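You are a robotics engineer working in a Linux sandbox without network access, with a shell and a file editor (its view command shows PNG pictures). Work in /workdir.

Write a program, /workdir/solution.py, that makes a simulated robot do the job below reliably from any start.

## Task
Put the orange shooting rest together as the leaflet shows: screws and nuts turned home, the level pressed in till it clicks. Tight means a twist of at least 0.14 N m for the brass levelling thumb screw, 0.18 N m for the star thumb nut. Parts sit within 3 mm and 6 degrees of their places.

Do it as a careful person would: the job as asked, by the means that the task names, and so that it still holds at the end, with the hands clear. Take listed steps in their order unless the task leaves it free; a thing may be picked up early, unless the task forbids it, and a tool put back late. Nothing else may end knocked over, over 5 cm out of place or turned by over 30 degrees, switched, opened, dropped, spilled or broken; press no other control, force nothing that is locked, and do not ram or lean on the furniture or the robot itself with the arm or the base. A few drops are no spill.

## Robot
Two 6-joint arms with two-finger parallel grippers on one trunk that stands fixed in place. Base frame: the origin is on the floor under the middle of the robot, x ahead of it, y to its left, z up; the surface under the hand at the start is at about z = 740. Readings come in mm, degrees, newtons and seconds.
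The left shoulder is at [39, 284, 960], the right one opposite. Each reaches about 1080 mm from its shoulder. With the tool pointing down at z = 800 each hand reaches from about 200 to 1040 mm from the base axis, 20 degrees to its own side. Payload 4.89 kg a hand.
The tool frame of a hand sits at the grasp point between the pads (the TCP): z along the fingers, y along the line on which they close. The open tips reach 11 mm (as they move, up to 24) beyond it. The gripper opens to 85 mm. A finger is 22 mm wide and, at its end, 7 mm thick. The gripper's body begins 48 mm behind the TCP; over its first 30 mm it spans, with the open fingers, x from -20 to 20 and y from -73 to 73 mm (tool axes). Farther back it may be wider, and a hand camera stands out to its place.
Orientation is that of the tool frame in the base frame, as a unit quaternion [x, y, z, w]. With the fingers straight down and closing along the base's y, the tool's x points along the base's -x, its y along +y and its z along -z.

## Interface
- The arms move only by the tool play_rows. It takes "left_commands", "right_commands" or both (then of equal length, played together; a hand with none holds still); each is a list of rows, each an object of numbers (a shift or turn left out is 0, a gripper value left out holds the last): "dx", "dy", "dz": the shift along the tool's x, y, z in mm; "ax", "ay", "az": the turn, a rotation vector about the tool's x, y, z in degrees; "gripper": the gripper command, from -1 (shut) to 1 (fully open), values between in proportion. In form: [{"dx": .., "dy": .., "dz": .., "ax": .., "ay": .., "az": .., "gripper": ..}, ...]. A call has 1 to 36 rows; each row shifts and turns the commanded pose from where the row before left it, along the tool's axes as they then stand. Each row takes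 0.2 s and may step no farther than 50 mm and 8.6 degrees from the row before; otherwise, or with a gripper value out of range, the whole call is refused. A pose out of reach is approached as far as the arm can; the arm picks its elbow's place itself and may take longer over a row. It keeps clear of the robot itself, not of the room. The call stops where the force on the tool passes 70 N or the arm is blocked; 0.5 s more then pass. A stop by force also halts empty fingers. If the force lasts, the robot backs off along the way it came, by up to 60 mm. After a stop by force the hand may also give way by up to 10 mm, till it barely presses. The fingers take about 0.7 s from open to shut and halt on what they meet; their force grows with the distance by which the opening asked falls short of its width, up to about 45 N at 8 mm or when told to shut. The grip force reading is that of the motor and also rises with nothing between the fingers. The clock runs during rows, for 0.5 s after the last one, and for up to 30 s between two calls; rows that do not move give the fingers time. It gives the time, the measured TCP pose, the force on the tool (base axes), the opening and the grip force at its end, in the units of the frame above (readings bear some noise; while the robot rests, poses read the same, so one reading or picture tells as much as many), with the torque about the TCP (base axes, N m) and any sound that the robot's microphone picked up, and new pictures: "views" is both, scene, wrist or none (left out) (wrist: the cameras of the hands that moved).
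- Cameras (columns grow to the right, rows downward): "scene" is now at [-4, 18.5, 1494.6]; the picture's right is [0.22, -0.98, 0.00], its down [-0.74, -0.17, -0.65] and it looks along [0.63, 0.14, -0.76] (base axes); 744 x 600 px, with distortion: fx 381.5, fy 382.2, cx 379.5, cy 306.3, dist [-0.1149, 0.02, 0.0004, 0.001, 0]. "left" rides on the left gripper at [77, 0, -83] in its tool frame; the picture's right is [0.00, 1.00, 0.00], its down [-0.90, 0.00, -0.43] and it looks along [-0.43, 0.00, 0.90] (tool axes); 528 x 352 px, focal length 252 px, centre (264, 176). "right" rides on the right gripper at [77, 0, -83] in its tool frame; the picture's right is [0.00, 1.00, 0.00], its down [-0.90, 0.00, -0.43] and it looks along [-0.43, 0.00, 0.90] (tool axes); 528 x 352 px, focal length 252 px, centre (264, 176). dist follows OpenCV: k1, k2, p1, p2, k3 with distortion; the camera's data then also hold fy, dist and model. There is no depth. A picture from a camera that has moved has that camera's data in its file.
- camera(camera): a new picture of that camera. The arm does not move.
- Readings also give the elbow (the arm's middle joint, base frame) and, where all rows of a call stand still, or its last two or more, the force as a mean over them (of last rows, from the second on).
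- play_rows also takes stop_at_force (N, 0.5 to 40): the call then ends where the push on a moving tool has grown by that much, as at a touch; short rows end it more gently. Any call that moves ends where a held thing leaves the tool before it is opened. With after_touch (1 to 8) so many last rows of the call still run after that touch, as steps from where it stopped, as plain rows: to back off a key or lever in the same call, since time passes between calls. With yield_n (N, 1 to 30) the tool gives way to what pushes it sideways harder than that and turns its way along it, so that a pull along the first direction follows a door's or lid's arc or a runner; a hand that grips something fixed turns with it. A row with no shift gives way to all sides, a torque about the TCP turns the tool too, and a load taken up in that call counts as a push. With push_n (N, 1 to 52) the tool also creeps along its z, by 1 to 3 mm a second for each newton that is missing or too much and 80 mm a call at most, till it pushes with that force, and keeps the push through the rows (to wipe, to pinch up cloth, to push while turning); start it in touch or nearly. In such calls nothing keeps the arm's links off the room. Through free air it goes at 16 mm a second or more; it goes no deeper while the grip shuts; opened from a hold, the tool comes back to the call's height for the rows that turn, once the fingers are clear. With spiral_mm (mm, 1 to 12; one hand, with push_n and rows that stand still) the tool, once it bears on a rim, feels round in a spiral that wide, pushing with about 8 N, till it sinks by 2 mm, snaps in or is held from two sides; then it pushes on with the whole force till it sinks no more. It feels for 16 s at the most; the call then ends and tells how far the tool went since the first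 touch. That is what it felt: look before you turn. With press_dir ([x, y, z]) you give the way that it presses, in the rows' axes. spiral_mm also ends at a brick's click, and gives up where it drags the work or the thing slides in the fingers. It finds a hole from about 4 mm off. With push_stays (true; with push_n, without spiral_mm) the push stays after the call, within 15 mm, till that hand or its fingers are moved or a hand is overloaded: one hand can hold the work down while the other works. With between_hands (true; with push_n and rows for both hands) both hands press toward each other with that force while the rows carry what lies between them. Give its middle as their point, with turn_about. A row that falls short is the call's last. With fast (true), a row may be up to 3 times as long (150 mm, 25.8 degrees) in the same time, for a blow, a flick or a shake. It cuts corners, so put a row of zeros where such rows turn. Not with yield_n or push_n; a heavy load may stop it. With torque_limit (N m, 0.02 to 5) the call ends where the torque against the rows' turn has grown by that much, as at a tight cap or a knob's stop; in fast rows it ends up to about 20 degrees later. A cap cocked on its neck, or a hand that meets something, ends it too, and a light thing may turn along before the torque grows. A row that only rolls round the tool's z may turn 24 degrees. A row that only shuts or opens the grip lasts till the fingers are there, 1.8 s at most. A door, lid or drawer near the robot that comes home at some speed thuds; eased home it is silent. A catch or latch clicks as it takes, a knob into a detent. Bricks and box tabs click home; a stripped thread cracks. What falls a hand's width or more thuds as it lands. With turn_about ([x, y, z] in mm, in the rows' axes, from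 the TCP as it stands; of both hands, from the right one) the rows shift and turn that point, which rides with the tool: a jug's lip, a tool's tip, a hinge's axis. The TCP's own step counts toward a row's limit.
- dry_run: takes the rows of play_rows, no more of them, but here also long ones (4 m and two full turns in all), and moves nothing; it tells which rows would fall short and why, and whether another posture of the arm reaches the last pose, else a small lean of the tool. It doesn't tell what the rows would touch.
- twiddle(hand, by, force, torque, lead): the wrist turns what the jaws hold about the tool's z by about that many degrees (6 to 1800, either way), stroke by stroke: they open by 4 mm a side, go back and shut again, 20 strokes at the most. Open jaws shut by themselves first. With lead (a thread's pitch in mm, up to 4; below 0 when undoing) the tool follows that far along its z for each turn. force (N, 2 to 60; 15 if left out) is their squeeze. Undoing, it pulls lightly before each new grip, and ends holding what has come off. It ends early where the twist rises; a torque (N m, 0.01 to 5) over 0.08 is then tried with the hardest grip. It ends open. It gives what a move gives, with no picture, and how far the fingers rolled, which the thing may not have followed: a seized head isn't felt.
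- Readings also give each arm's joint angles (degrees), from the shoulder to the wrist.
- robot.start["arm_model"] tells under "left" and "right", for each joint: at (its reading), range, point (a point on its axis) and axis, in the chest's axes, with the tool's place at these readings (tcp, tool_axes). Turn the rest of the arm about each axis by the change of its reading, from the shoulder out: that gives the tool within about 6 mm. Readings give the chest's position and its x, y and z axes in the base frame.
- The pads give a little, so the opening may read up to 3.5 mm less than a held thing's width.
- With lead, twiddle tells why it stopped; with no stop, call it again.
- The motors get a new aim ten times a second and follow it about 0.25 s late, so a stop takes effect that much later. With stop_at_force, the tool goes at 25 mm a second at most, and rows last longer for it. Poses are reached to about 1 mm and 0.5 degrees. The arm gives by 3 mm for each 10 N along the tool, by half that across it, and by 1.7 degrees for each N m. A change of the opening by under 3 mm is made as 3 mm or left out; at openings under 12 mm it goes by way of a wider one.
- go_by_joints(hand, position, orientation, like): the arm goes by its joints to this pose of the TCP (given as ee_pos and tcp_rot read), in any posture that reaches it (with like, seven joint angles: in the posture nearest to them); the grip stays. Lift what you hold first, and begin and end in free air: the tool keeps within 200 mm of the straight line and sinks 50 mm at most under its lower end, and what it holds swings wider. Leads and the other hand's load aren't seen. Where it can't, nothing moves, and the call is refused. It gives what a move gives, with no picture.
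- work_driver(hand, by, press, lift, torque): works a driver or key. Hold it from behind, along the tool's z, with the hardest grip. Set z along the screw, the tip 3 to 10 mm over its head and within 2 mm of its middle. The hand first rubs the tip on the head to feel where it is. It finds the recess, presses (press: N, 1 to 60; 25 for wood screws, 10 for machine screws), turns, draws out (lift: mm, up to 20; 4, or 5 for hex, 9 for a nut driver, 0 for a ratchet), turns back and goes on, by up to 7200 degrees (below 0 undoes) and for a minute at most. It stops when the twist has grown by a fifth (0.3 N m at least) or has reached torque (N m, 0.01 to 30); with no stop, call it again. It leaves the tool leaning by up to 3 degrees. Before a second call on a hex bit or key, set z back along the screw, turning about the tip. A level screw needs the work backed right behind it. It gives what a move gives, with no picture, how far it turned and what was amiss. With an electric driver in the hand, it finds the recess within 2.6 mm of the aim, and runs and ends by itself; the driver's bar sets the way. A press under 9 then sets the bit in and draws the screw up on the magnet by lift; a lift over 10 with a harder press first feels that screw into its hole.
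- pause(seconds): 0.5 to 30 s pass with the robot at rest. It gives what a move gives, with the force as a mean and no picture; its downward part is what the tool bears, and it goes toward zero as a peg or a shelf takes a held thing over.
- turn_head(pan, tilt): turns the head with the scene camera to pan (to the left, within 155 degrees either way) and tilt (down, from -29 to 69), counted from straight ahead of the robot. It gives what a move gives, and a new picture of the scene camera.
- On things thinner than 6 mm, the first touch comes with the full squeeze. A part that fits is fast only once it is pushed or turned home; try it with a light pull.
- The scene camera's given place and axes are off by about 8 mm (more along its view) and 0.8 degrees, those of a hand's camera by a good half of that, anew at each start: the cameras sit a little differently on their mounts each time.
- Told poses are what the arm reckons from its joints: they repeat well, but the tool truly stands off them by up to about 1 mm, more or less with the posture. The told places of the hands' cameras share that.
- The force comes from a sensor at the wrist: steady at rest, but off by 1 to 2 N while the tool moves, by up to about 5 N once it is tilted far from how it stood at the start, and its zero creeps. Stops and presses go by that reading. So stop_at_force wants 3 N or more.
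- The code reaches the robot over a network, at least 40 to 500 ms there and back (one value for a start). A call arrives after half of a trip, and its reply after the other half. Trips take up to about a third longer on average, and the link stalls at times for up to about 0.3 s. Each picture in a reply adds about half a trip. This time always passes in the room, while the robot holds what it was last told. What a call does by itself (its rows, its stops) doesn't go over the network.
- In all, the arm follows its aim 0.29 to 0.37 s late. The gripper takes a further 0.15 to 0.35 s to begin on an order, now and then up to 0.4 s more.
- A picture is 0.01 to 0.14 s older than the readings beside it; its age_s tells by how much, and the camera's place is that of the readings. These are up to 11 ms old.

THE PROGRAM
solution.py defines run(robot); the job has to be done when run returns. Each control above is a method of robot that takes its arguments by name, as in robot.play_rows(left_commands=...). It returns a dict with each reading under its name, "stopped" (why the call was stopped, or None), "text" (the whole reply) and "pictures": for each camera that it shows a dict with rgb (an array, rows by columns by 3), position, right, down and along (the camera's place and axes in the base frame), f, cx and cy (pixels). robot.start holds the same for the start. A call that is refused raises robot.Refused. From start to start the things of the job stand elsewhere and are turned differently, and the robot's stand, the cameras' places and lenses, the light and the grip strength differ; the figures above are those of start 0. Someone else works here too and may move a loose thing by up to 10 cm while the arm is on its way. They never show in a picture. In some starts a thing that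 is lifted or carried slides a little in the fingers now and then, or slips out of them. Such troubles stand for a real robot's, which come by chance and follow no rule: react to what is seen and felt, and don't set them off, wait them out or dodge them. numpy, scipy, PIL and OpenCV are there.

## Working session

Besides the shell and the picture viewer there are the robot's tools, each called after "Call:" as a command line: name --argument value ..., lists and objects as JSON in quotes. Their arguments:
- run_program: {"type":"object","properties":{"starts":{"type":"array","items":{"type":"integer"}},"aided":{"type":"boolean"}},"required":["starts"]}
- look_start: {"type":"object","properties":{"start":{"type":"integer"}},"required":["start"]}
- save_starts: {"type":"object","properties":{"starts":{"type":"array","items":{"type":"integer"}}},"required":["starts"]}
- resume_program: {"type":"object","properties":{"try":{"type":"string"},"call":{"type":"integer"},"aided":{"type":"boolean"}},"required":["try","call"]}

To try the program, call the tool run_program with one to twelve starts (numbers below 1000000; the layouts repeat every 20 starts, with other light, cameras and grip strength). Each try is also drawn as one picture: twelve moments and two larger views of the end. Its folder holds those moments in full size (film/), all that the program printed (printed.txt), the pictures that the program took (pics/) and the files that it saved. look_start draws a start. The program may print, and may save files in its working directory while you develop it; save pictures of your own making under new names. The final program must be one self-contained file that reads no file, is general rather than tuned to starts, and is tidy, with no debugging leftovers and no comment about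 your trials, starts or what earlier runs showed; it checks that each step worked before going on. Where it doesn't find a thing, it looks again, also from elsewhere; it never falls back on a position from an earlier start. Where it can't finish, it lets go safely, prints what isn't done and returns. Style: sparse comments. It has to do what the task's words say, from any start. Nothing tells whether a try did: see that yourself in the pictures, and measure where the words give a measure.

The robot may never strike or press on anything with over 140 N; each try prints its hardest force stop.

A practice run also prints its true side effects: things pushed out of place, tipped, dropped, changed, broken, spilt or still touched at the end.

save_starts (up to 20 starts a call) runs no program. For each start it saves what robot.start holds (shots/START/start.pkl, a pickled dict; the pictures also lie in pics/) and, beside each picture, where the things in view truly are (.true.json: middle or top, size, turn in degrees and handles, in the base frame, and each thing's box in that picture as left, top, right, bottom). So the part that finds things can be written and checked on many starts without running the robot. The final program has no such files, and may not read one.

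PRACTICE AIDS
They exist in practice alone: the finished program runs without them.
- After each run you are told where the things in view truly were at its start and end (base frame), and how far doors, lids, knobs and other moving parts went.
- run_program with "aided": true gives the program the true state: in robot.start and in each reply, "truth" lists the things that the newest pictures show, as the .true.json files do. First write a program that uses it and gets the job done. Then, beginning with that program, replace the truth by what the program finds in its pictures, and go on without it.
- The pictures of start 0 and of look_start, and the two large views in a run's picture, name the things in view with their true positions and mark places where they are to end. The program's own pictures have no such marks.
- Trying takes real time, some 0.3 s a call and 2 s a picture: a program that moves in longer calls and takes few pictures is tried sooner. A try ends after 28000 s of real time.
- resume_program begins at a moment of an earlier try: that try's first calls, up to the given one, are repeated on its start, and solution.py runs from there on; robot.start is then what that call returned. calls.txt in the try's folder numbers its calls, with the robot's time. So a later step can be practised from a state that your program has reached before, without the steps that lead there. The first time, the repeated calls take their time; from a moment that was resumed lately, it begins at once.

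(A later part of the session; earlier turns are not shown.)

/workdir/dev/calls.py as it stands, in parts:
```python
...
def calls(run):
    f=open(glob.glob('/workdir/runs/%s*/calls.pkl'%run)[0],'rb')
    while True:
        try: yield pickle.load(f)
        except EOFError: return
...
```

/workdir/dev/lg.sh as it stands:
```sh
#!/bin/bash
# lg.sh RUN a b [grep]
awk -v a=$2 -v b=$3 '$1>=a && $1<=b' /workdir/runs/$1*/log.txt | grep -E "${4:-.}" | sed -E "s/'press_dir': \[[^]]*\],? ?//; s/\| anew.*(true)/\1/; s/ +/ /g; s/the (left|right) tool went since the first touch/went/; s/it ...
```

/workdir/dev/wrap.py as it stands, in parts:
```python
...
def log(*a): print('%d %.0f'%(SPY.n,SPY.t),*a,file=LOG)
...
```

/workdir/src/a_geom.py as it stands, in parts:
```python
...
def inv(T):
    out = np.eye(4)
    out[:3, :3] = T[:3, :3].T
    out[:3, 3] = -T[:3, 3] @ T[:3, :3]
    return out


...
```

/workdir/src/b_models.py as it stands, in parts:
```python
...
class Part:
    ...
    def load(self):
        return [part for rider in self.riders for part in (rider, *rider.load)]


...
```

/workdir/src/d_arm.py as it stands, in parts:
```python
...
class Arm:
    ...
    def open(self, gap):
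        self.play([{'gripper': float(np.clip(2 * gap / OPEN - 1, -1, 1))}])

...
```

```bash
cd /workdir && W=170 dev/lg.sh 020_start7 498 530 | grep -v guide | head -14; echo; W=170 dev/lg.sh 020_start7 600 665 | grep -v guide| head -24; echo; W=170 dev/lg.sh 020_start4 665 740 | grep -v guide | head -20
```

```text
498 1738 . twid l 0 {'hand': 'left', 'by': 720, 'force': 20, 'torque': 0.25, 'lead': 1.0} [782.3 88.1 929.4] F [0. 1. 0.4] gap 43.2 fingers rolled: 673.0 | strokes: 8 | s
500 1742 turned 2113.0 6.2 True
505 1748 study nut kept 164 0.34 [ 3.7 68.1 134.1] tilt 2 yaw -89 true d[-1.3 -0.5 2.4] tilt 0/2 yaw -3
505 1748 SEATED nut [ 6.9 67.9 132.3] tilt 1 yaw -20 misfit 5.1 0.9 [ 0.8 4.7 -0. ] true d[ 3. -0. 0.5] tilt 0/1 yaw -3
505 1748 MOVE nut left w 28 lean 0 tilt 1>1 from [ 6.9 67.9 132.3] tilt 1 yaw -20 to [ 2.2 68.8 132.3] tilt 1 yaw -92 
508 1756 reach nut q 0.58 [-1.3 -0.3 -0.1] true d[ 1.5 -0.5 0.4] tilt 0/1 yaw -3
515 1769 . play l 1 [782.3 88.7 933.5] F [-2.2 0.1 1.3] gap 28.5 
516 1771 . play l 10 {'stop_at_force': 20} [781.3 87.1 942.2] F [-0.5 -1. -6. ] gap 28.5 STOP10 touch
518 1776 TROUBLE the nut is stuck
523 1784 study nut kept -5 -0.01 [ 1.3 68.4 144.6] tilt 2 yaw -19 true d[ 0.6 -0.6 12.8] tilt 0/2 yaw -1
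523 1784 SEATED nut [ 2. 69.1 132.8] tilt 1 yaw -18 misfit 0.7 2.2 [-0.3 -0.8 0.3] true d[ 1. -0.3 1. ] tilt 0/1 yaw -1
523 1784 MOVE nut left w 28 lean 0 tilt 1>1 from [ 2.1 68.6 132.8] tilt 1 yaw -91 to [ 2.1 68.6 132.8] tilt 1 yaw -91 
526 1790 reach nut q 0.44 [ 0.3 -0.2 -0.1] true d[ 0.2 -1.3 0.9] tilt 0/1 yaw -1

600 2123 . play r 36 {'stop_at_force': 4.0} [774.9 22.6 927.2] F [-1.3 1.3 -5.6] gap 49.6 STOP21 touch
600 2123 height 12.1 0 28
601 2125 . play r 8 {'push_n': 7, 'yield_n': 2} [774.9 23.1 915.8] F [-1.5 1.7 2.9] gap 49.6 
601 2125 height 0.8
608 2136 study bag kept 1549 0.57 [ -0.5 0.4 127.6] tilt 2 yaw 88 true d[0.3 0.4 1.6] tilt 0/2 yaw 89
608 2136 SEATED bag [ -0.5 0.4 127.6] tilt 2 yaw 88 misfit 2.5 2.1 [-2. 0.8 1.9] true d[0.3 0.4 1.6] tilt 0/2 yaw 89
608 2136 === checkpoint step 15 call 608 pics 131 cpu 97
613 2151 study pin kept 317 0.64 [ 85.2 345.9 5.5] tilt 0 yaw -0 true d[0.8 0.9 1.9] tilt 0/0 yaw -90
613 2151 MOVE pin left w 18 lean 15 tilt 15>15 from [ 85.2 345.9 5.5] tilt 0 yaw -0 to [ 76.2 2.1 124.9] tilt 0 yaw -0 
616 2156 reach pin q 0.68 [ 0.8 -1.1 -0.3] true d[1.2 0.1 1.5] tilt 0/0 yaw -90
621 2166 . play l 1 [856.7 365.4 847.4] F [-0.5 0.1 0.9] gap 17.9 
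624 2176 still pin q 0.30 [1.1 0.6 0.8] [-0.4 -1.4 0.1] true d[2.3 0.3 1.6] tilt 1/2 yaw -92
624 2176 SLID? pin q 0.37 [0.6 0.6 2.2] [-0.3 0.3 0.1] true d[2.3 0.3 0.4] tilt 1/1 yaw -92
626 2180 . play l 34 {'stop_at_force': 4.0} [847.7 24.4 985.2] F [0. 0.7 1.8] gap 17.6 STOP10 touch
626 2180 height 17.9 0 19
627 2198 . play l 2 {'push_n': 8, 'spiral_mm': 4} [846.1 24.4 982.5] F [-1.1 -0.7 8.5] gap 17.3 went: [-0.7, 0.1, -2.3]
627 2198 height 15.3
628 2199 TROUBLE the pin did not go in
633 2210 . play l 34 {'stop_at_force': 4.0} [856.2 365.5 867.5] F [0.8 0.3 1.2] gap 17.3 STOP6 touch
633 2210 height 19.3 0.0 18
634 2228 . play l 2 {'push_n': 8, 'spiral_mm': 4} [855.8 365.8 846.9] F [-1.2 -1.3 10.4] gap 17.6 went: [-0.1, 0.4, -2.6]
634 2228 height -1.4
641 2238 study pin kept 334 0.66 [ 84.7 346.1 5.5] tilt 0 yaw -0 true d[1.3 0.2 1.9] tilt 0/0 yaw -74
641 2238 MOVE pin left w 18 lean 15 tilt 15>15 from [ 84.7 346.1 5.5] tilt 0 yaw -0 to [ 75.9 1.4 124.7] tilt 1 yaw -0 

668 2126 study bag kept 1556 0.58 [ 0.8 -1.1 130.6] tilt 3 yaw -89 true d[-0.7 -1. 3. ] tilt 4/3 yaw 90
668 2126 SEATED bag [ 0.8 -1.1 130.6] tilt 3 yaw -89 misfit 3.8 3.2 [-1.7 0.1 3.4] true d[-0.7 -1. 3. ] tilt 4/3 yaw 90
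668 2126 MOVE bag right w 50 lean 0 tilt 3>0 from [ 0.8 -1.1 130.6] tilt 3 yaw -89 to [ 0.9 0.6 127.2] tilt 0 yaw 90 
671 2132 reach bag q 0.60 [ 1.1 2.1 -2.2] true d[-0.1 0.5 0.7] tilt 4/4 yaw 90
679 2144 . play r 1 [823.6 -30.9 918.6] F [ 0.6 -1.3 2.5] gap 49.8 
680 2148 . play r 13 {'stop_at_force': 20} [823. -30.8 959.3] F [ 0.3 -0.9 -0.4] gap 33.8 STOP13 the held thing left the tool
682 2152 TROUBLE the bag is stuck
687 2157 study bag kept -271 -0.09 [ 1.2 -1.3 170.5] tilt 2 yaw -90 true d[ 3. -1.6 38. ] tilt 23/2 yaw 90
689 2160 study bag kept -575 -0.13 [ 2.4 0. 168.6] tilt 4 yaw -89 true d[ 3.2 -0.9 36. ] tilt 23/4 yaw 90
689 2160 SEATED bag [ 7.4 0.2 136.5] tilt 23 yaw -90 misfit 7.6 23.1 [-0.3 -7. 9.1] true d[-0.3 -0. 1.8] tilt 23/23 yaw 90
689 2160 MOVE bag left w 50 lean 15 tilt 27>15 from [ 7.4 0.2 136.5] tilt 23 yaw -90 to [ 0.3 0.5 127.4] tilt 0 yaw 90 
693 2175 reach bag q 0.59 [ 0.3 -1.8 -1.9] true d[-0.1 -1.9 -0.1] tilt 23/23 yaw 90
701 2188 . play l 1 [819. -26.9 921.4] F [0.1 0.4 0. ] gap 49.8 
704 2195 still bag q 0.48 [-0.7 0.1 -0.4] [ 0.1 -0.1 -1.2] true d[0.1 0. 2.2] tilt 0/1 yaw 91
706 2199 . play l 36 {'stop_at_force': 4.0} [826.4 -26.1 937.7] F [-0.9 -1. -3.2] gap 49.8 STOP13 touch
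706 2199 height 22.8 0 28
707 2204 . play l 2 {'push_n': 8, 'spiral_mm': 4} [826.9 -26.2 918.2] F [-0.6 -0.4 -1.1] gap 49.8 went: [0.2, -0.2, -17.6] | STOP2 sank
707 2204 height 3.5
708 2206 . play l 8 {'push_n': 7, 'yield_n': 2} [827. -26.2 917.9] F [-3.9 0.7 4.2] gap 49.8 
708 2206 height 3.2
```

```bash
cd /workdir && W=170 dev/lg.sh 020_start9 245 300 | grep -v guide | head -24; cat dev/calls.py; cat > dev/tw.py <<'E'
import sys,glob,os,numpy as np
from calls import calls
for d in sorted(glob.glob('/workdir/runs/%s*'%sys.argv[1])):
    out=[]; prev=None
    for c in calls(os.path.basename(d)):
        n,name,k,r=c[:4]
        if name=='twiddle' and r['fingers rolled']>300:
            h=k['hand']; dz=r[h+'_ee_pos'][2]-prev[h+'_ee_pos'][2]+k['lead']*r['fingers rolled']/360
            out.append('%s%s%+.0f'%('n' if k['lead']==1 else 's',h[0],dz))
        if 'left_ee_pos' in r: prev=r
    print(d[-7:],' '.join(out))
E
cd dev && python tw.py 020
```

```text
249 1037 study level kept 378 0.79 [-271.5 32.1 -0.8] tilt 91 yaw -46 true d[ 1.3 -0.5 0.8] tilt 90/91 yaw -135
249 1037 MOVE level right w 22 lean 45 tilt 46>45 from [-271.5 32.1 -0.8] tilt 91 yaw -45 to [-73.9 0.3 35.7] tilt 0 yaw -0 
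253 1051 reach level q 0.70 [-0.8 1.1 -0.1] true d[0.5 0.6 0.7] tilt 90/91 yaw -135
261 1064 . play r 1 [431.6 73.5 766.5] F [1.3 1.1 0.4] gap 21.4 
265 1077 still level q 0.24 [ 0.3 -0.3 0.2] [ 0.1 1.6 -0.1] true d[-0.5 -0.4 -0.5] tilt 1/1 yaw 112
265 1077 SLID? level q 0.64 [-0.1 -0.5 -0.2] [ 0.1 7.9 -0.1] true d[-1.1 -1. 0.1] tilt 1/8 yaw 112
265 1077 TROUBLE the level cannot be put there as it is held
268 1088 . play r 19 {'stop_at_force': 4.0} [456.5 70.6 769.9] F [-1.7 1.6 1.4] gap 21.4 STOP6 touch
268 1088 height 1.5 0.0 0.0
275 1106 study level kept 252 0.60 [-285.1 30.8 -0.9] tilt 90 yaw 47 true d[ 1.1 -0.7 0.9] tilt 90/90 yaw 136
275 1106 MOVE level right w 22 lean 45 tilt 45>45 from [-285.1 30.8 -0.9] tilt 90 yaw 46 to [-73.9 0.3 35.7] tilt 0 yaw -0 
279 1120 reach level q 0.68 [ 0.7 1.4 -0.1] true d[1.8 0.6 0.8] tilt 90/90 yaw 136
287 1133 . play r 1 [461.8 72.7 767.1] F [-0.6 1.8 0.5] gap 22.1 
291 1144 still level q 0.57 [-0.8 -0.2 -0.6] [-0.2 -0.2 0.2] true d[ 0.5 -0.3 0.5] tilt 2/0 yaw 119
291 1144 SLID? level q 0.68 [-0.9 -0.4 -0.7] [-0.9 0.5 0.9] true d[ 0.5 -0.3 0.7] tilt 2/1 yaw 119
295 1151 . play r 25 {'stop_at_force': 4.0} [637.2 12. 820.1] F [0.9 1.1 1.3] gap 22.1 STOP15 touch
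295 1151 height 1.8 2.5 7.5
296 1154 . play r 10 {'push_n': 35, } [636.6 12.3 815. ] F [-2.1 -1.7 34.2] gap 22.1 heard: snap
import pickle,sys,glob,numpy as np
np.set_printoptions(precision=1,suppress=True,linewidth=220)
def calls(run):
    f=open(glob.glob('/workdir/runs/%s*/calls.pkl'%run)[0],'rb')
    while True:
        try: yield pickle.load(f)
        except EOFError: return
if __name__=='__main__':
    a,b=int(sys.argv[2]),int(sys.argv[3])
    for n,name,k,r,st in calls(sys.argv[1]):
        if a<=n<=b and name!='camera':
            h='left' if 'left_commands' in k or k.get('hand')=='left' or k.get('camera')=='left' else 'right'
            rows=k.get(h+'_commands',[])
            print(n,name[:4],h[0],len(rows),{x:y for x,y in k.items() if 'commands' not in x},np.array(r[h+'_ee_pos']),'F',np.array(r[h+'_wrist_force']),'T',np.array(r[h+'_wrist_torque']).round(2).tolist(),'q',np.array(r[h+'_joint angles']),r[h+'_finger_gap'],r['stopped'] or '')
            if len(sys.argv)>4: print(r['text'])
_start0 sl+1 sl+1 sl+1 sl+0 sl+0 sl+1 sl-1 sl+1 sl+1
start10 sl+0 sl+0 sl+1 sr+0 sr+1 sr-0 sl+1 sl+0 sl+1 nr-3 nr+0 nr+5 nr+8 nr+4
start14 sl+1 sl-1 sl+0 sr+1 sr+1 sr+1 sr+0 sr+1 sr+1
start17 sl-0 sl-1 sl-1 sr+0 sr+1 sr+1 sl+1 sl+0 sl+1 nl+3 nl+6 nl+6 nr+2 nr+3 nr+3
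_start4 sl+1 sl+0 sl+0 sr+1 sr+0 sr+0 sl-1 sl-0 sl-0 nl+0 nl-3 nl-0 nr+1 nr+3 nr+2
_start5 sl+1 sl+0 sl-1 sl+1 sl+1 sl+1 sl+1 sl+1 sl+0 nl+0 nl-2 nl+0 nl+4 nl+5 nl+4
_start7 sl+1 sl+1 sl-0 sr+0 sr+0 sr+0 sr+1 sr+1 sr-0 nl-3 nl-3 nl+2 nl+4 nl+6 nl+6
_start9 sl+1 sl-0 sl+0 sr+0 sr+1 sr+0 sr+1 sr+1 sr+1 nl+2 nl+6 nl+5 nl-3 nl-2 nl+2
```

```bash
cd /workdir && cat > dev/hs.py <<'E'
import sys,glob,re,collections
H=collections.defaultdict(list); S=collections.defaultdict(list)
for run in sys.argv[1:]:
  for f in sorted(glob.glob('/workdir/runs/%s*/log.txt'%run)):
    part=None
    for l in open(f):
        w=l.split()
        if len(w)<4: continue
        if w[2]=='MOVE': part=w[3]
        if w[2]=='height':
            if len(w)>4: H[part+('' if float(w[5]) else '-lay')].append([w[3]]); key=part+('' if float(w[5]) else '-lay')
            else: H[key][-1].append(w[3])
        if w[2]=='SEATED':
            m=re.search(r'misfit (\S+) (\S+)',l); S[w[3]].append('%s/%.0f'%(m[1],float(m[2])))
for k in H: print(k,' '.join('>'.join(h) for h in H[k]))
print()
for k in S: print(k,' '.join(S[k]))
E
python dev/hs.py 020 018
```

```text
screw 13.1>7.8 25.8>8.2 25.3>8.0 25.6>8.7 23.8>7.7 9.2 24.3>6.8 7.6 24.7>7.0 8.3 8.3 8.5 25.0>8.7 24.4>8.2 8.5 26.5>8.5 6.3 25.7>11.1>10.7 6.9 25.9>8.5 23.8>7.3 24.7>8.4 6.7 24.6>8.2
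level 6.4>1.8 6.9>2.7 6.8>1.7 1.9 6.9>2.3 2.2 1.4 1.9 1.8
ring 2.7 1.6 15.3>13.5 0.2 9.0>9.5 2.8 2.1 1.8 1.8 10.5>2.7 1.5 1.7 6.8>3.5 1.8 1.4 1.7
wheel 0.7 0.6 0.6 0.3 0.6 0.9 0.6 6.5>2.0 0.4 0.5 0.6 1.6 0.7 0.8
column 47.4>0.8 0.9 1.8 47.9>0.9 48.1>1.2 1.1 1.6 1.1 0.3 0.2 0.8 49.2>2.3>1.9 1.1 1.1
cradle 28.6>-0.4 0.2 1.1 -0.1 0.8 30.3>0.9 0.5 1.2 0.6 -0.4 28.8>-0.1 0.9 10.9>7.5
jaw -1.4 -3.2 -1.7 -2.3 8.2>8.0 -2.5 -0.9 -2.0 -1.9 -0.9 -1.5 -1.9 -2.1 -2.3 -1.4 -3.9 -0.4 -3.1 -1.4 -0.8 -1.2 -2.2 2.4>-1.0 -2.5 -2.2 -1.0
washer -0.8 0.3 -0.5 12.9>0.7 1.7 2.6 1.6 12.9>1.4 -0.6 14.2>1.7 0.4 13.4>-0.7 -0.4 0.7 0.6 -1.4 2.2 0.5 -1.2 0.4 0.4 -0.6 -0.8 0.4 2.0 -0.1
screw-lay 1.1 0.0 1.2 -0.1
nut 10.9>2.5 5.1 4.3 4.8 6.0 4.9 12.1>5.1 0.3 6.1 6.2 11.4>4.0 6.4 5.4 6.7 11.3>4.6 5.3 11.2>4.6 5.5 6.0 5.0 9.4>4.6 5.0 10.2>9.9 5.0 3.7
bag 1.0 14.4>5.4 24.3>14.5>13.6 18.5>17.2 23.5>14.7>13.4 24.1>4.6>4.4 22.8>3.5>3.2 13.4>3.4 26.0>16.0>14.6 21.4>0.5 12.1>0.8 21.5>2.2 21.4>1.2 1.2 0.6 10.8>8.6 1.0 1.4
pin 0.7 -2.2 -0.9 -0.2 17.9>15.3 19.3>-1.4 -2.2 -0.6 -1.0 15.3>-5.6 14.1>7.1 15.2>-5.4 14.3>13.8 -1.9 -3.1 14.3>13.9 -0.9
level-lay 1.4 -1.1 1.5
nut-lay 0.2 1.2 2.3 3.4 0.8 2.3 0.3
column-lay 0.9
washer-lay 1.9
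ring-lay 2.3

screw 8.1/1 1.9/1 8.1/1 1.1/1 7.5/1 0.4/1 8.2/1 0.7/0 7.7/1 0.3/1 8.4/0 0.9/0 8.3/1 0.9/1 7.4/1 0.6/1 8.3/0 1.1/1 1.0/1 8.1/1 0.4/1 8.2/0 0.1/1 8.4/1 1.2/1 7.5/1 0.8/1 7.7/1 0.8/0 7.9/1 0.6/1 8.0/1 1.1/2 8.3/1 0.7/1 7.8/1 0.7/0 7.7/1 0.5/1 8.2/0 1.0/1 7.4/1 0.8/1 7.7/0 0.6/1 7.7/1 0.9/1
level 0.4/0 0.7/1 17.4/1 2.1/1 0.3/1 0.7/0 0.5/0 0.6/0 0.3/2
ring 0.9/1 1.0/1 0.6/1 0.6/0 0.9/1 0.8/0 0.9/1 0.7/1 0.8/0 1.0/0 0.9/1 0.9/1 0.9/0
wheel 0.3/0 0.6/0 0.7/0 0.7/0 0.5/1 1.0/0 0.3/0 0.5/8 0.3/1 0.5/0 0.4/0 0.7/0 0.4/0 0.4/0
column 0.9/0 1.1/1 0.6/0 0.9/2 0.7/0 1.3/1 0.7/2 0.7/0 0.4/0 0.7/0 1.1/0 0.8/0 0.8/0
cradle 1.0/1 0.7/0 0.5/0 0.5/1 0.4/0 0.9/1 0.3/0 0.6/0 0.4/0 1.3/0 1.0/2 0.3/1 0.2/1
jaw 0.7/1 1.4/1 1.0/1 1.5/2 2.0/0 1.0/1 1.0/1 1.0/1 1.0/1 1.3/1 1.3/1 2.0/2 0.9/1 0.5/1 0.9/1 1.2/1 1.9/1 0.4/0 1.1/0 1.2/1 1.5/2 0.9/1 1.3/1 0.4/1 1.0/0 1.2/2
washer 1.1/0 0.5/1 0.7/0 0.7/1 0.4/0 1.1/0 0.5/1 0.9/1 0.6/0 0.9/1 1.4/0 0.8/1 0.4/0 0.2/0 0.5/1 1.0/1 0.3/0 0.6/1 1.0/0 0.8/1 0.3/0 0.5/1 0.3/1 0.6/1 0.4/0
nut 2.5/30 1.5/25 1.7/26 0.5/26 1.4/20 1.2/23 0.8/21 3.4/4 0.4/4 1.1/25 5.1/1 0.7/2 0.5/2 1.4/20 1.5/22 0.7/2 1.1/26 0.7/23 1.5/27 0.5/20 0.5/24 0.5/24 1.2/22 1.0/24 1.8/20 0.4/23 0.5/20
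bag 1.3/2 0.4/1 12.6/6 14.0/7 9.1/12 3.8/3 7.6/23 3.9/6 4.0/6 1.1/1 7.5/18 1.5/1 2.5/2 3.3/5 1.8/3 2.0/1 0.9/2 1.2/1 1.7/2 1.5/1
pin 0.9/1 0.8/1 1.0/0 0.3/1 1.6/1 0.4/1 0.8/1 2.8/0 3.0/0 3.0/0 1.0/1 3.9/1 0.8/1
```

```bash
cd /workdir && for s in 17 4 5 9; do echo "-- $s"; a=$(grep "step 14" runs/020_start$s/log.txt | cut -d' ' -f1); b=$(grep "step 15" runs/020_start$s/log.txt | cut -d' ' -f1); W=150 dev/lg.sh 020_start$s $((a+1)) $b "still|SLID|height|push_n|touch|SEATED|guide" | sed "s/{'stop_at_force': 4.0}//" | head -13; done; grep -h "=== checkpoint step 14" runs/020_start17/log.txt
```

```text
-- 17
603 2072 still bag q 0.38 [0.1 0.3 0.1] [-0.1 0.8 -1.1] true d[ 0.5 -1.5 -0.3] tilt 2/1 yaw -91
603 2072 guide [ 0.2 -0.6 0.4] [-0.1 0. -0.1]
603 2072 guide [ 0.1 -0.1 -0.2] [-0.7 -0.1 -0.1]
605 2078 . play r 36  [773.7 64.8 928.9] F [ 0.4 -1.6 -4.2] gap 49.6 STOP20 touch
605 2078 height 14.4 0 28
606 2080 . play r 8 {'push_n': 7, 'yield_n': 2} [773.1 65. 920. ] F [ 0.7 -0.4 0. ] gap 49.6 
606 2080 height 5.4
613 2099 guide [-0.2 0.8 0.6] [0.2 0.2 0.3]
613 2099 guide [0.1 0.1 0.1] [0.5 0.2 0.2]
613 2099 SEATED bag [ -0.6 -0.2 127.9] tilt 1 yaw 89 misfit 0.4 0.8 [-0.4 -0.3 -0.2] true d[-0.1 0.1 0.7] tilt 0/1 yaw -91
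-- 4
580 1968 still bag q 0.50 [-0.4 0.2 -0.4] [ 0.1 -0.2 -0.5] true d[ 0.1 -0.6 0.5] tilt 0/0 yaw 88
580 1968 guide [-0. 0.2 -0.1] [ 0. -0. -0.]
580 1968 guide [0. 0. 0.2] [ 0.1 0.2 -0.1]
584 1974 . play r 36  [825.1 -30.2 938.6] F [ 0.5 -0.8 -2.2] gap 49.8 STOP13 touch
584 1974 height 24.3 0 28
585 1990 . play r 2 {'push_n': 8, 'spiral_mm': 4} [827.9 -27.8 928.8] F [-1.3 -1.6 -1.2] gap 49.8 went: [2.6, 2.4, -9.7] | STOP2 sank
585 1990 height 14.5
586 1992 . play r 8 {'push_n': 7, 'yield_n': 2} [828. -28. 927.9] F [-0.8 -1.8 2.8] gap 49.8 
586 1992 height 13.6
593 2001 guide [ 1.3 0.9 -0.1] [0.1 0. 1.7]
593 2001 guide [-0.1 -0.1 -0. ] [-0. 0. 0.2]
593 2001 SEATED bag [ 3. 0.6 139.6] tilt 6 yaw -90 misfit 12.6 5.9 [ 0. -1.8 12.7] true d[0.2 0.1 0.9] tilt 5/6 yaw 90
606 2022 still bag q 0.39 [0.1 0.2 0.1] [ 0.7 -0.2 0.7] true d[ 0.6 -0.1 1.4] tilt 1/0 yaw 90
-- 5
599 2100 still bag q 0.49 [-0.1 -0.6 -0.1] [ 0.5 -0.3 -0.6] true d[-0.5 -0.6 2.2] tilt 1/1 yaw -93
599 2100 guide [-0.4 -0.1 0.5] [ 0.1 -0.1 0.3]
599 2100 guide [ 0.3 -0.5 0.1] [1.2 0.3 0.2]
601 2104 . play l 36  [725.6 119.7 940.9] F [-1.5 0.5 -2. ] gap 49.6 STOP12 touch
601 2104 height 26.0 0 28
602 2119 . play l 2 {'push_n': 8, 'spiral_mm': 4} [724.1 121.3 930.9] F [-2.6 1.1 -1.8] gap 49.6 went: [-1.4, 1.8, -9.6] | STOP2 sank
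602 2119 height 16.0
603 2122 . play l 8 {'push_n': 7, 'yield_n': 2} [724.2 121.2 929.4] F [-3.1 0.7 2.9] gap 49.6 
603 2122 height 14.6
610 2130 guide [ 0.6 1. -1. ] [ 0.1 -0. 1.4]
610 2130 guide [ 0.4 -0.1 0.9] [-0. 0.1 1.8]
610 2130 SEATED bag [ 3.9 -0.3 134.1] tilt 18 yaw -91 misfit 7.5 18.2 [-0.5 -3.5 7.5] true d[ 0.9 -0.7 0.6] tilt 18/18 yaw -90
625 2154 still bag q 0.46 [0.4 0.3 0.3] [-0.1 0.8 -0.8] true d[-0.2 -0.7 0.1] tilt 2/1 yaw -89
-- 9
613 2152 still bag q 0.50 [-0.1 -0.4 -0. ] [ 0.3 -0.7 0.1] true d[0.2 0.2 1. ] tilt 0/1 yaw 87
613 2152 SLID? bag q 0.55 [-0.7 -0.7 0.8] [ 0.1 -0.7 -0. ] true d[0.5 0.8 0.1] tilt 0/1 yaw 87
613 2152 guide [ 0.2 -0.3 0.5] [-0.1 0. -0.1]
613 2152 guide [ 0.1 -0. 0.1] [-1. 0.3 -0.1]
615 2157 . play r 36  [724.1 19.1 937.5] F [ 0.5 0.5 -2.4] gap 49.5 STOP16 touch
615 2157 height 21.5 0 28
616 2161 . play r 2 {'push_n': 8, 'spiral_mm': 4} [724.1 19.4 918.1] F [ 1.9 1. -1.2] gap 49.5 went: [0.3, 0.1, -18.7] | STOP2 sank
616 2161 height 2.2
623 2170 guide [-0.6 -0.3 -0.8] [ 0.1 -0.1 1.5]
623 2170 guide [ 0. -0.2 -0.2] [ 0.4 -0.3 0.1]
623 2170 SEATED bag [ -3.2 -0.9 129.6] tilt 5 yaw 86 misfit 3.3 5.3 [0.6 1.3 3.2] true d[ 0.9 -0.2 1.4] tilt 6/5 yaw 88
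636 2193 still bag q 0.50 [-0.3 -0.3 -0.2] [-0.1 -0.2 0.5] true d[0.5 0.5 1.3] tilt 1/1 yaw 89
636 2193 SLID? bag q 0.55 [-1.1 -0.4 0.6] [-0.6 -0.5 -0.2] true d[0.7 1.2 0.5] tilt 1/1 yaw 89
587 2038 === checkpoint step 14 call 587 pics 127 cpu 82
```

```bash
cd /workdir && python - <<'E'
import json,glob
d=json.load(open(sorted(glob.glob('/workdir/shots/0/pics/*scene*.true.json'))[0])); d=d if isinstance(d,list) else d.get('things',d)
for t in d:
    if any(k in t['name'] for k in('bag','jaw')): print({k:v for k,v in t.items() if k!='box'})
E
cat dev/dbg.py; ls runs/020_start4/pics | sed -n '230,262p' | tr '\n' ' '; ls runs/020_start4/dbg | grep -E "^05[89]" | tr '\n' ' '
```

```text
{'name': 'black bag cradle', 'centre': [734.0, -224.0, 779.0], 'size': [172.0, 113.0, 58.0], 'yaw': 10.0, 'tilt': 13, 'foot_top_z': [729.0, 829.0]}
{'name': 'steel side jaw', 'centre': [464.0, -57.0, 759.0], 'size': [39.0, 50.0, 28.0], 'yaw': -30.0, 'tilt': 19, 'foot_top_z': [740.0, 779.0]}
{'name': 'steel side jaw', 'centre': [477.0, -159.0, 762.0], 'size': [39.0, 50.0, 28.0], 'yaw': -18.0, 'tilt': 30, 'foot_top_z': [740.0, 784.0]}
{'name': 'leather sand bag', 'centre': [725.0, -60.0, 780.0], 'size': [90.0, 50.0, 56.0], 'yaw': 0.0, 'tilt': 0, 'foot_top_z': [752.0, 808.0]}
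import sys,glob,cv2,numpy as np,re
run,pat=sys.argv[1:3]; a,b=(int(sys.argv[3]),int(sys.argv[4])) if len(sys.argv)>3 else (0,99999)
fs=[f for f in sorted(glob.glob('/workdir/runs/%s*/dbg/*.jpg'%run)) if re.search(pat,f.split('/')[-1]) and a<=int(f.split('/')[-1][:4])<=b][:int(sys.argv[5]) if len(sys.argv)>5 else 16]
ims=[cv2.imread(f) for f in fs]; c=min(4,len(ims))
while len(ims)%c: ims.append(ims[0]*0)
cv2.imwrite('/workdir/pics/a.png',np.vstack([np.hstack(ims[i:i+c]) for i in range(0,len(ims),c)])); print(len(fs))
511_right.png 514_right.json 514_right.png 524_right.json 524_right.png 533_right.json 533_right.png 535_right.json 535_right.png 538_left.json 538_left.png 540_left.json 540_left.png 544_left.json 544_left.png 554_left.json 554_left.png 569_left.json 569_left.png 571_left.json 571_left.png 574_right.json 574_right.png 576_right.json 576_right.png 579_right.json 579_right.png 591_right.json 591_right.png 608_right.json 608_right.png 610_right.json 610_right.png 0580_157_still_bag.jpg 0580_158_guide.jpg 0580_159_guide.jpg 0593_160_rec_bag_0.60.jpg 0593_161_rec_bag_0.60.jpg 0593_162_guide.jpg 0593_163_guide.jpg 0596_164_reach_bag.jpg 
```

```bash
cd /workdir && python dev/dbg.py 020_start4 "bag|guide" 580 596 8 && python - <<'E'
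import cv2
a=cv2.imread('/workdir/pics/a.png'); cv2.imwrite('/workdir/pics/a.png',cv2.resize(a,None,fx=1.3,fy=1.3,interpolation=cv2.INTER_CUBIC))
E
```

```text
8
```

View /workdir/pics/a.png

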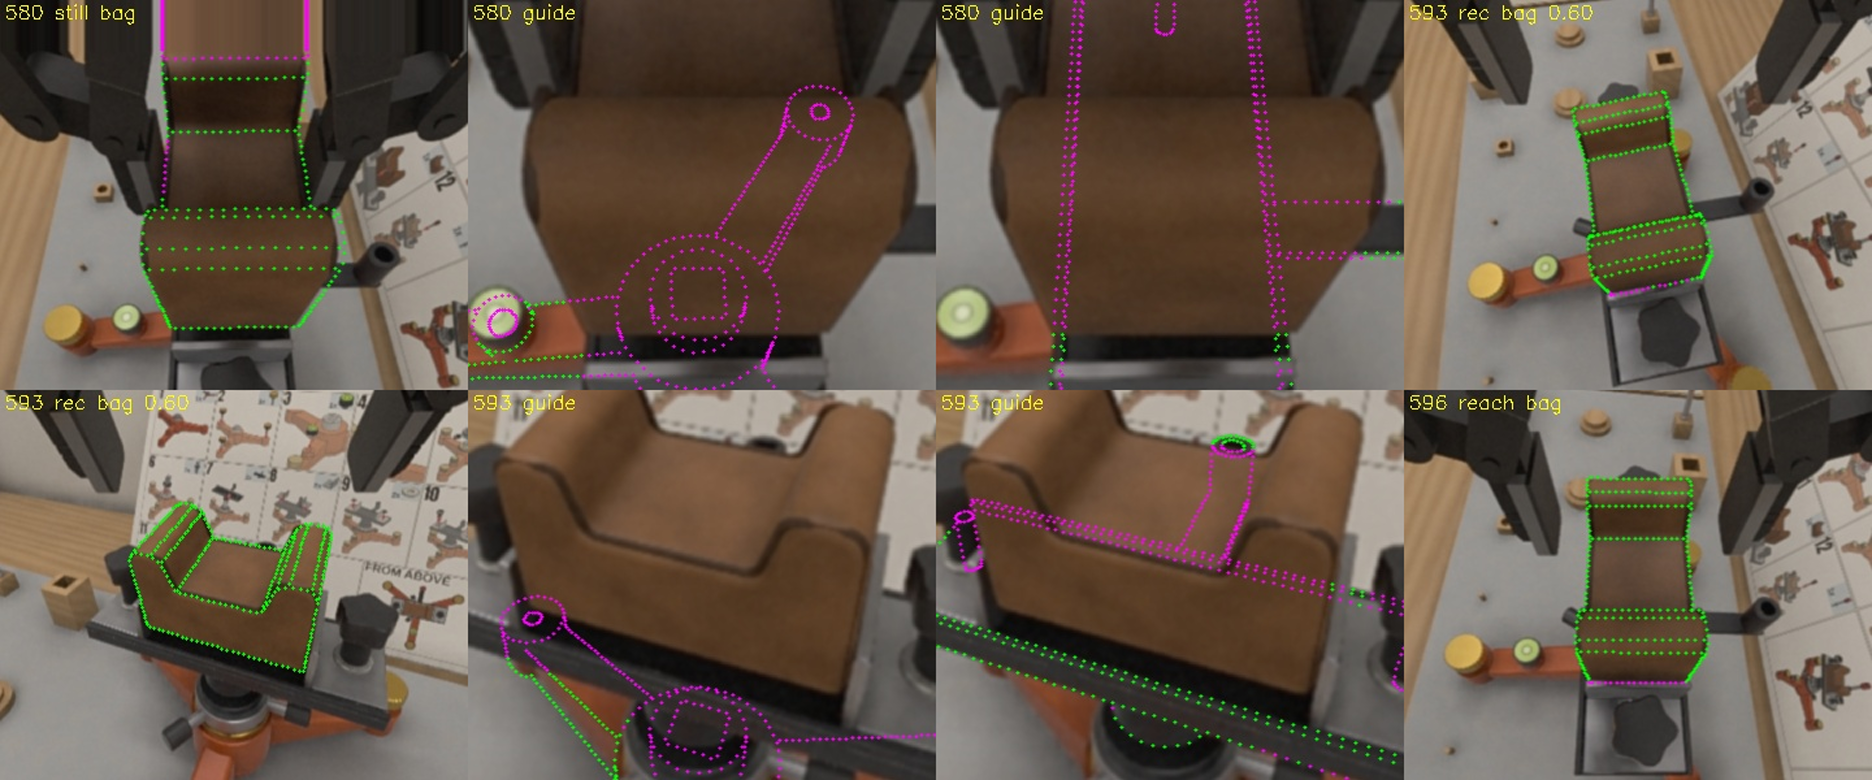

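```bash
cd /workdir && python - <<'E'
import pickle,glob,numpy as np
np.set_printoptions(precision=2,suppress=True)
for f in sorted(glob.glob('runs/0[12][08]*/ck/move*.pk')):
    an,pn,take,leave,w,B,parts=pickle.load(open(f,'rb'))
    if pn=='bag':
        P={}
        for n,T,s in parts: P.setdefault(n,[]).append(T)
        C=np.linalg.inv(P['cradle'][0]); L=C@P['bag'][0]
        js=[C@T for T in P['jaw']]
        if abs(L[:2,3]).max()<20: print(f[5:16],f[-7:-3],'pos',L[:3,3]-(0,0,38),'up',np.degrees(L[:2,2]).round(),'yaw %.0f'%(np.degrees(np.arctan2(L[1,0],L[0,0]))%180-90))
        else: print(f[5:16],'jaws',[(j[:2,3].round(1).tolist(),round(np.degrees(np.arctan2(j[1,0],j[0,0]))%180-90,1)) for j in js])
E
```

```text
018_start1/ jaws [([0.5, 68.8], np.float64(0.0)), ([0.2, -68.2], np.float64(0.2))]
018_start17 jaws [([1.3, 68.0], np.float64(-0.4)), ([-0.3, -68.4], np.float64(-0.3))]
018_start2/ jaws [([-0.7, 67.2], np.float64(0.3)), ([0.6, -67.2], np.float64(-0.6))]
018_start3/ jaws [([0.2, 66.9], np.float64(0.4)), ([0.7, -68.4], np.float64(-0.2))]
018_start8/ jaws [([0.7, -67.6], np.float64(-0.2)), ([-0.2, 67.1], np.float64(-0.0))]
020_start10 jaws [([0.8, 67.7], np.float64(-0.1)), ([-0.1, -66.9], np.float64(0.0))]
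020_start17 jaws [([0.8, 67.7], np.float64(-0.1)), ([0.3, -67.6], np.float64(-0.3))]
020_start4/ jaws [([0.7, -67.3], np.float64(0.8)), ([0.7, 67.4], np.float64(0.2))]
020_start4/ 0593 pos [ 1.8   0.03 12.72] up [-6.  0.] yaw -0
020_start4/ 0618 pos [ 1.71 -1.24 14.12] up [-7.  1.] yaw -0
020_start4/ 0642 pos [ 2.67 -1.19  9.3 ] up [-12.   1.] yaw -1
020_start4/ 0668 pos [-0.14 -1.67  3.37] up [-3.  1.] yaw 0
020_start4/ 0689 pos [ 6.99 -0.31  9.12] up [-23.   0.] yaw -0
020_start4/ 0715 pos [1.89 1.25 3.88] up [-6. -1.] yaw -1
020_start4/ 0723 pos [1.84 1.26 3.96] up [-6. -1.] yaw -1
020_start5/ jaws [([0.7, 67.9], np.float64(-0.1)), ([0.7, -67.7], np.float64(0.4))]
020_start5/ 0610 pos [ 3.52 -0.5   7.54] up [-18.   1.] yaw -1
020_start7/ jaws [([0.4, -68.1], np.float64(-1.3)), ([0.9, 67.3], np.float64(0.1))]
020_start9/ jaws [([0.3, -68.3], np.float64(-0.4)), ([0.3, 68.6], np.float64(0.2))]
020_start9/ 0623 pos [-1.29  0.64  3.22] up [ 5. -0.] yaw -2
```

```bash
cd /workdir/dev && (python calls.py 020_start4 581 586; python calls.py 020_start4 607 612; python calls.py 020_start5 600 603;  python calls.py 020_start9 614 616) | sed -E "s/'press_dir': \[[^]]*\],? ?//; s/ q \[.*//" | cut -c1-150
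```

```text
581 play r 1 {} [825.1 -30.8 945.8] F [ 0.3 -0.9 -2.7] T [0.12, 0.05, 0.02]
582 play r 1 {} [825.1 -30.7 945.7] F [ 0.4 -1.  -2.9] T [0.14, 0.07, 0.02]
583 play r 1 {} [825.1 -30.6 945.9] F [ 0.4 -0.7 -2.8] T [0.09, 0.07, 0.03]
584 play r 36 {'stop_at_force': 4.0} [825.1 -30.2 938.6] F [ 0.5 -0.8 -2.2] T [0.11, 0.07, 0.02]
585 play r 2 {'push_n': 8, 'spiral_mm': 4} [827.9 -27.8 928.8] F [-1.3 -1.6 -1.2] T [0.15, 0.02, 0.01]
586 play r 8 {'push_n': 7, 'yield_n': 2} [828.  -28.  927.9] F [-0.8 -1.8  2.8] T [0.17, -0.12, 0.0]
607 play r 1 {} [824.6 -28.6 946.7] F [-0.9 -1.2 -7.3] T [0.02, 0.2, -0.01]
608 play r 1 {} [824.3 -28.8 946.4] F [-0.9 -1.  -7.6] T [0.12, 0.25, 0.0]
609 play r 1 {} [825.2 -28.8 945.8] F [-0.9 -0.5 -7.8] T [0.08, 0.26, -0.01]
610 play r 36 {'stop_at_force': 4.0} [825.1 -28.9 933.6] F [ 0.5 -0.9 -6.9] T [0.13, 0.21, 0.01]
611 play r 8 {'push_n': 7, 'yield_n': 2} [825.8 -29.1 932.3] F [ 1.6 -1.4 -1.3] T [0.15, 0.0, 0.01]
612 play r 1 {} [825.5 -29.  933.4] F [ 0.5 -0.6  0. ] T [0.08, 0.08, 0.02]
600 play l 1 {} [725.3 119.4 945.8] F [-1.2  0.8 -2.5] T [-0.1, -0.19, 0.0]
601 play l 36 {'stop_at_force': 4.0} [725.6 119.7 940.9] F [-1.5  0.5 -2. ] T [-0.07, -0.2, 0.0]
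602 play l 2 {'push_n': 8, 'spiral_mm': 4} [724.1 121.3 930.9] F [-2.6  1.1 -1.8] T [-0.13, -0.17, -0.01]
603 play l 8 {'push_n': 7, 'yield_n': 2} [724.2 121.2 929.4] F [-3.1  0.7  2.9] T [-0.08, -0.34, -0.01]
614 play r 1 {} [723.9  18.9 947.3] F [ 0.4  0.3 -3. ] T [-0.03, 0.05, 0.0]
615 play r 36 {'stop_at_force': 4.0} [724.1  19.1 937.5] F [ 0.5  0.5 -2.4] T [-0.19, 0.06, 0.0]
616 play r 2 {'push_n': 8, 'spiral_mm': 4} [724.1  19.4 918.1] F [ 1.9  1.  -1.2] T [-0.14, 0.12, 0.02]
```

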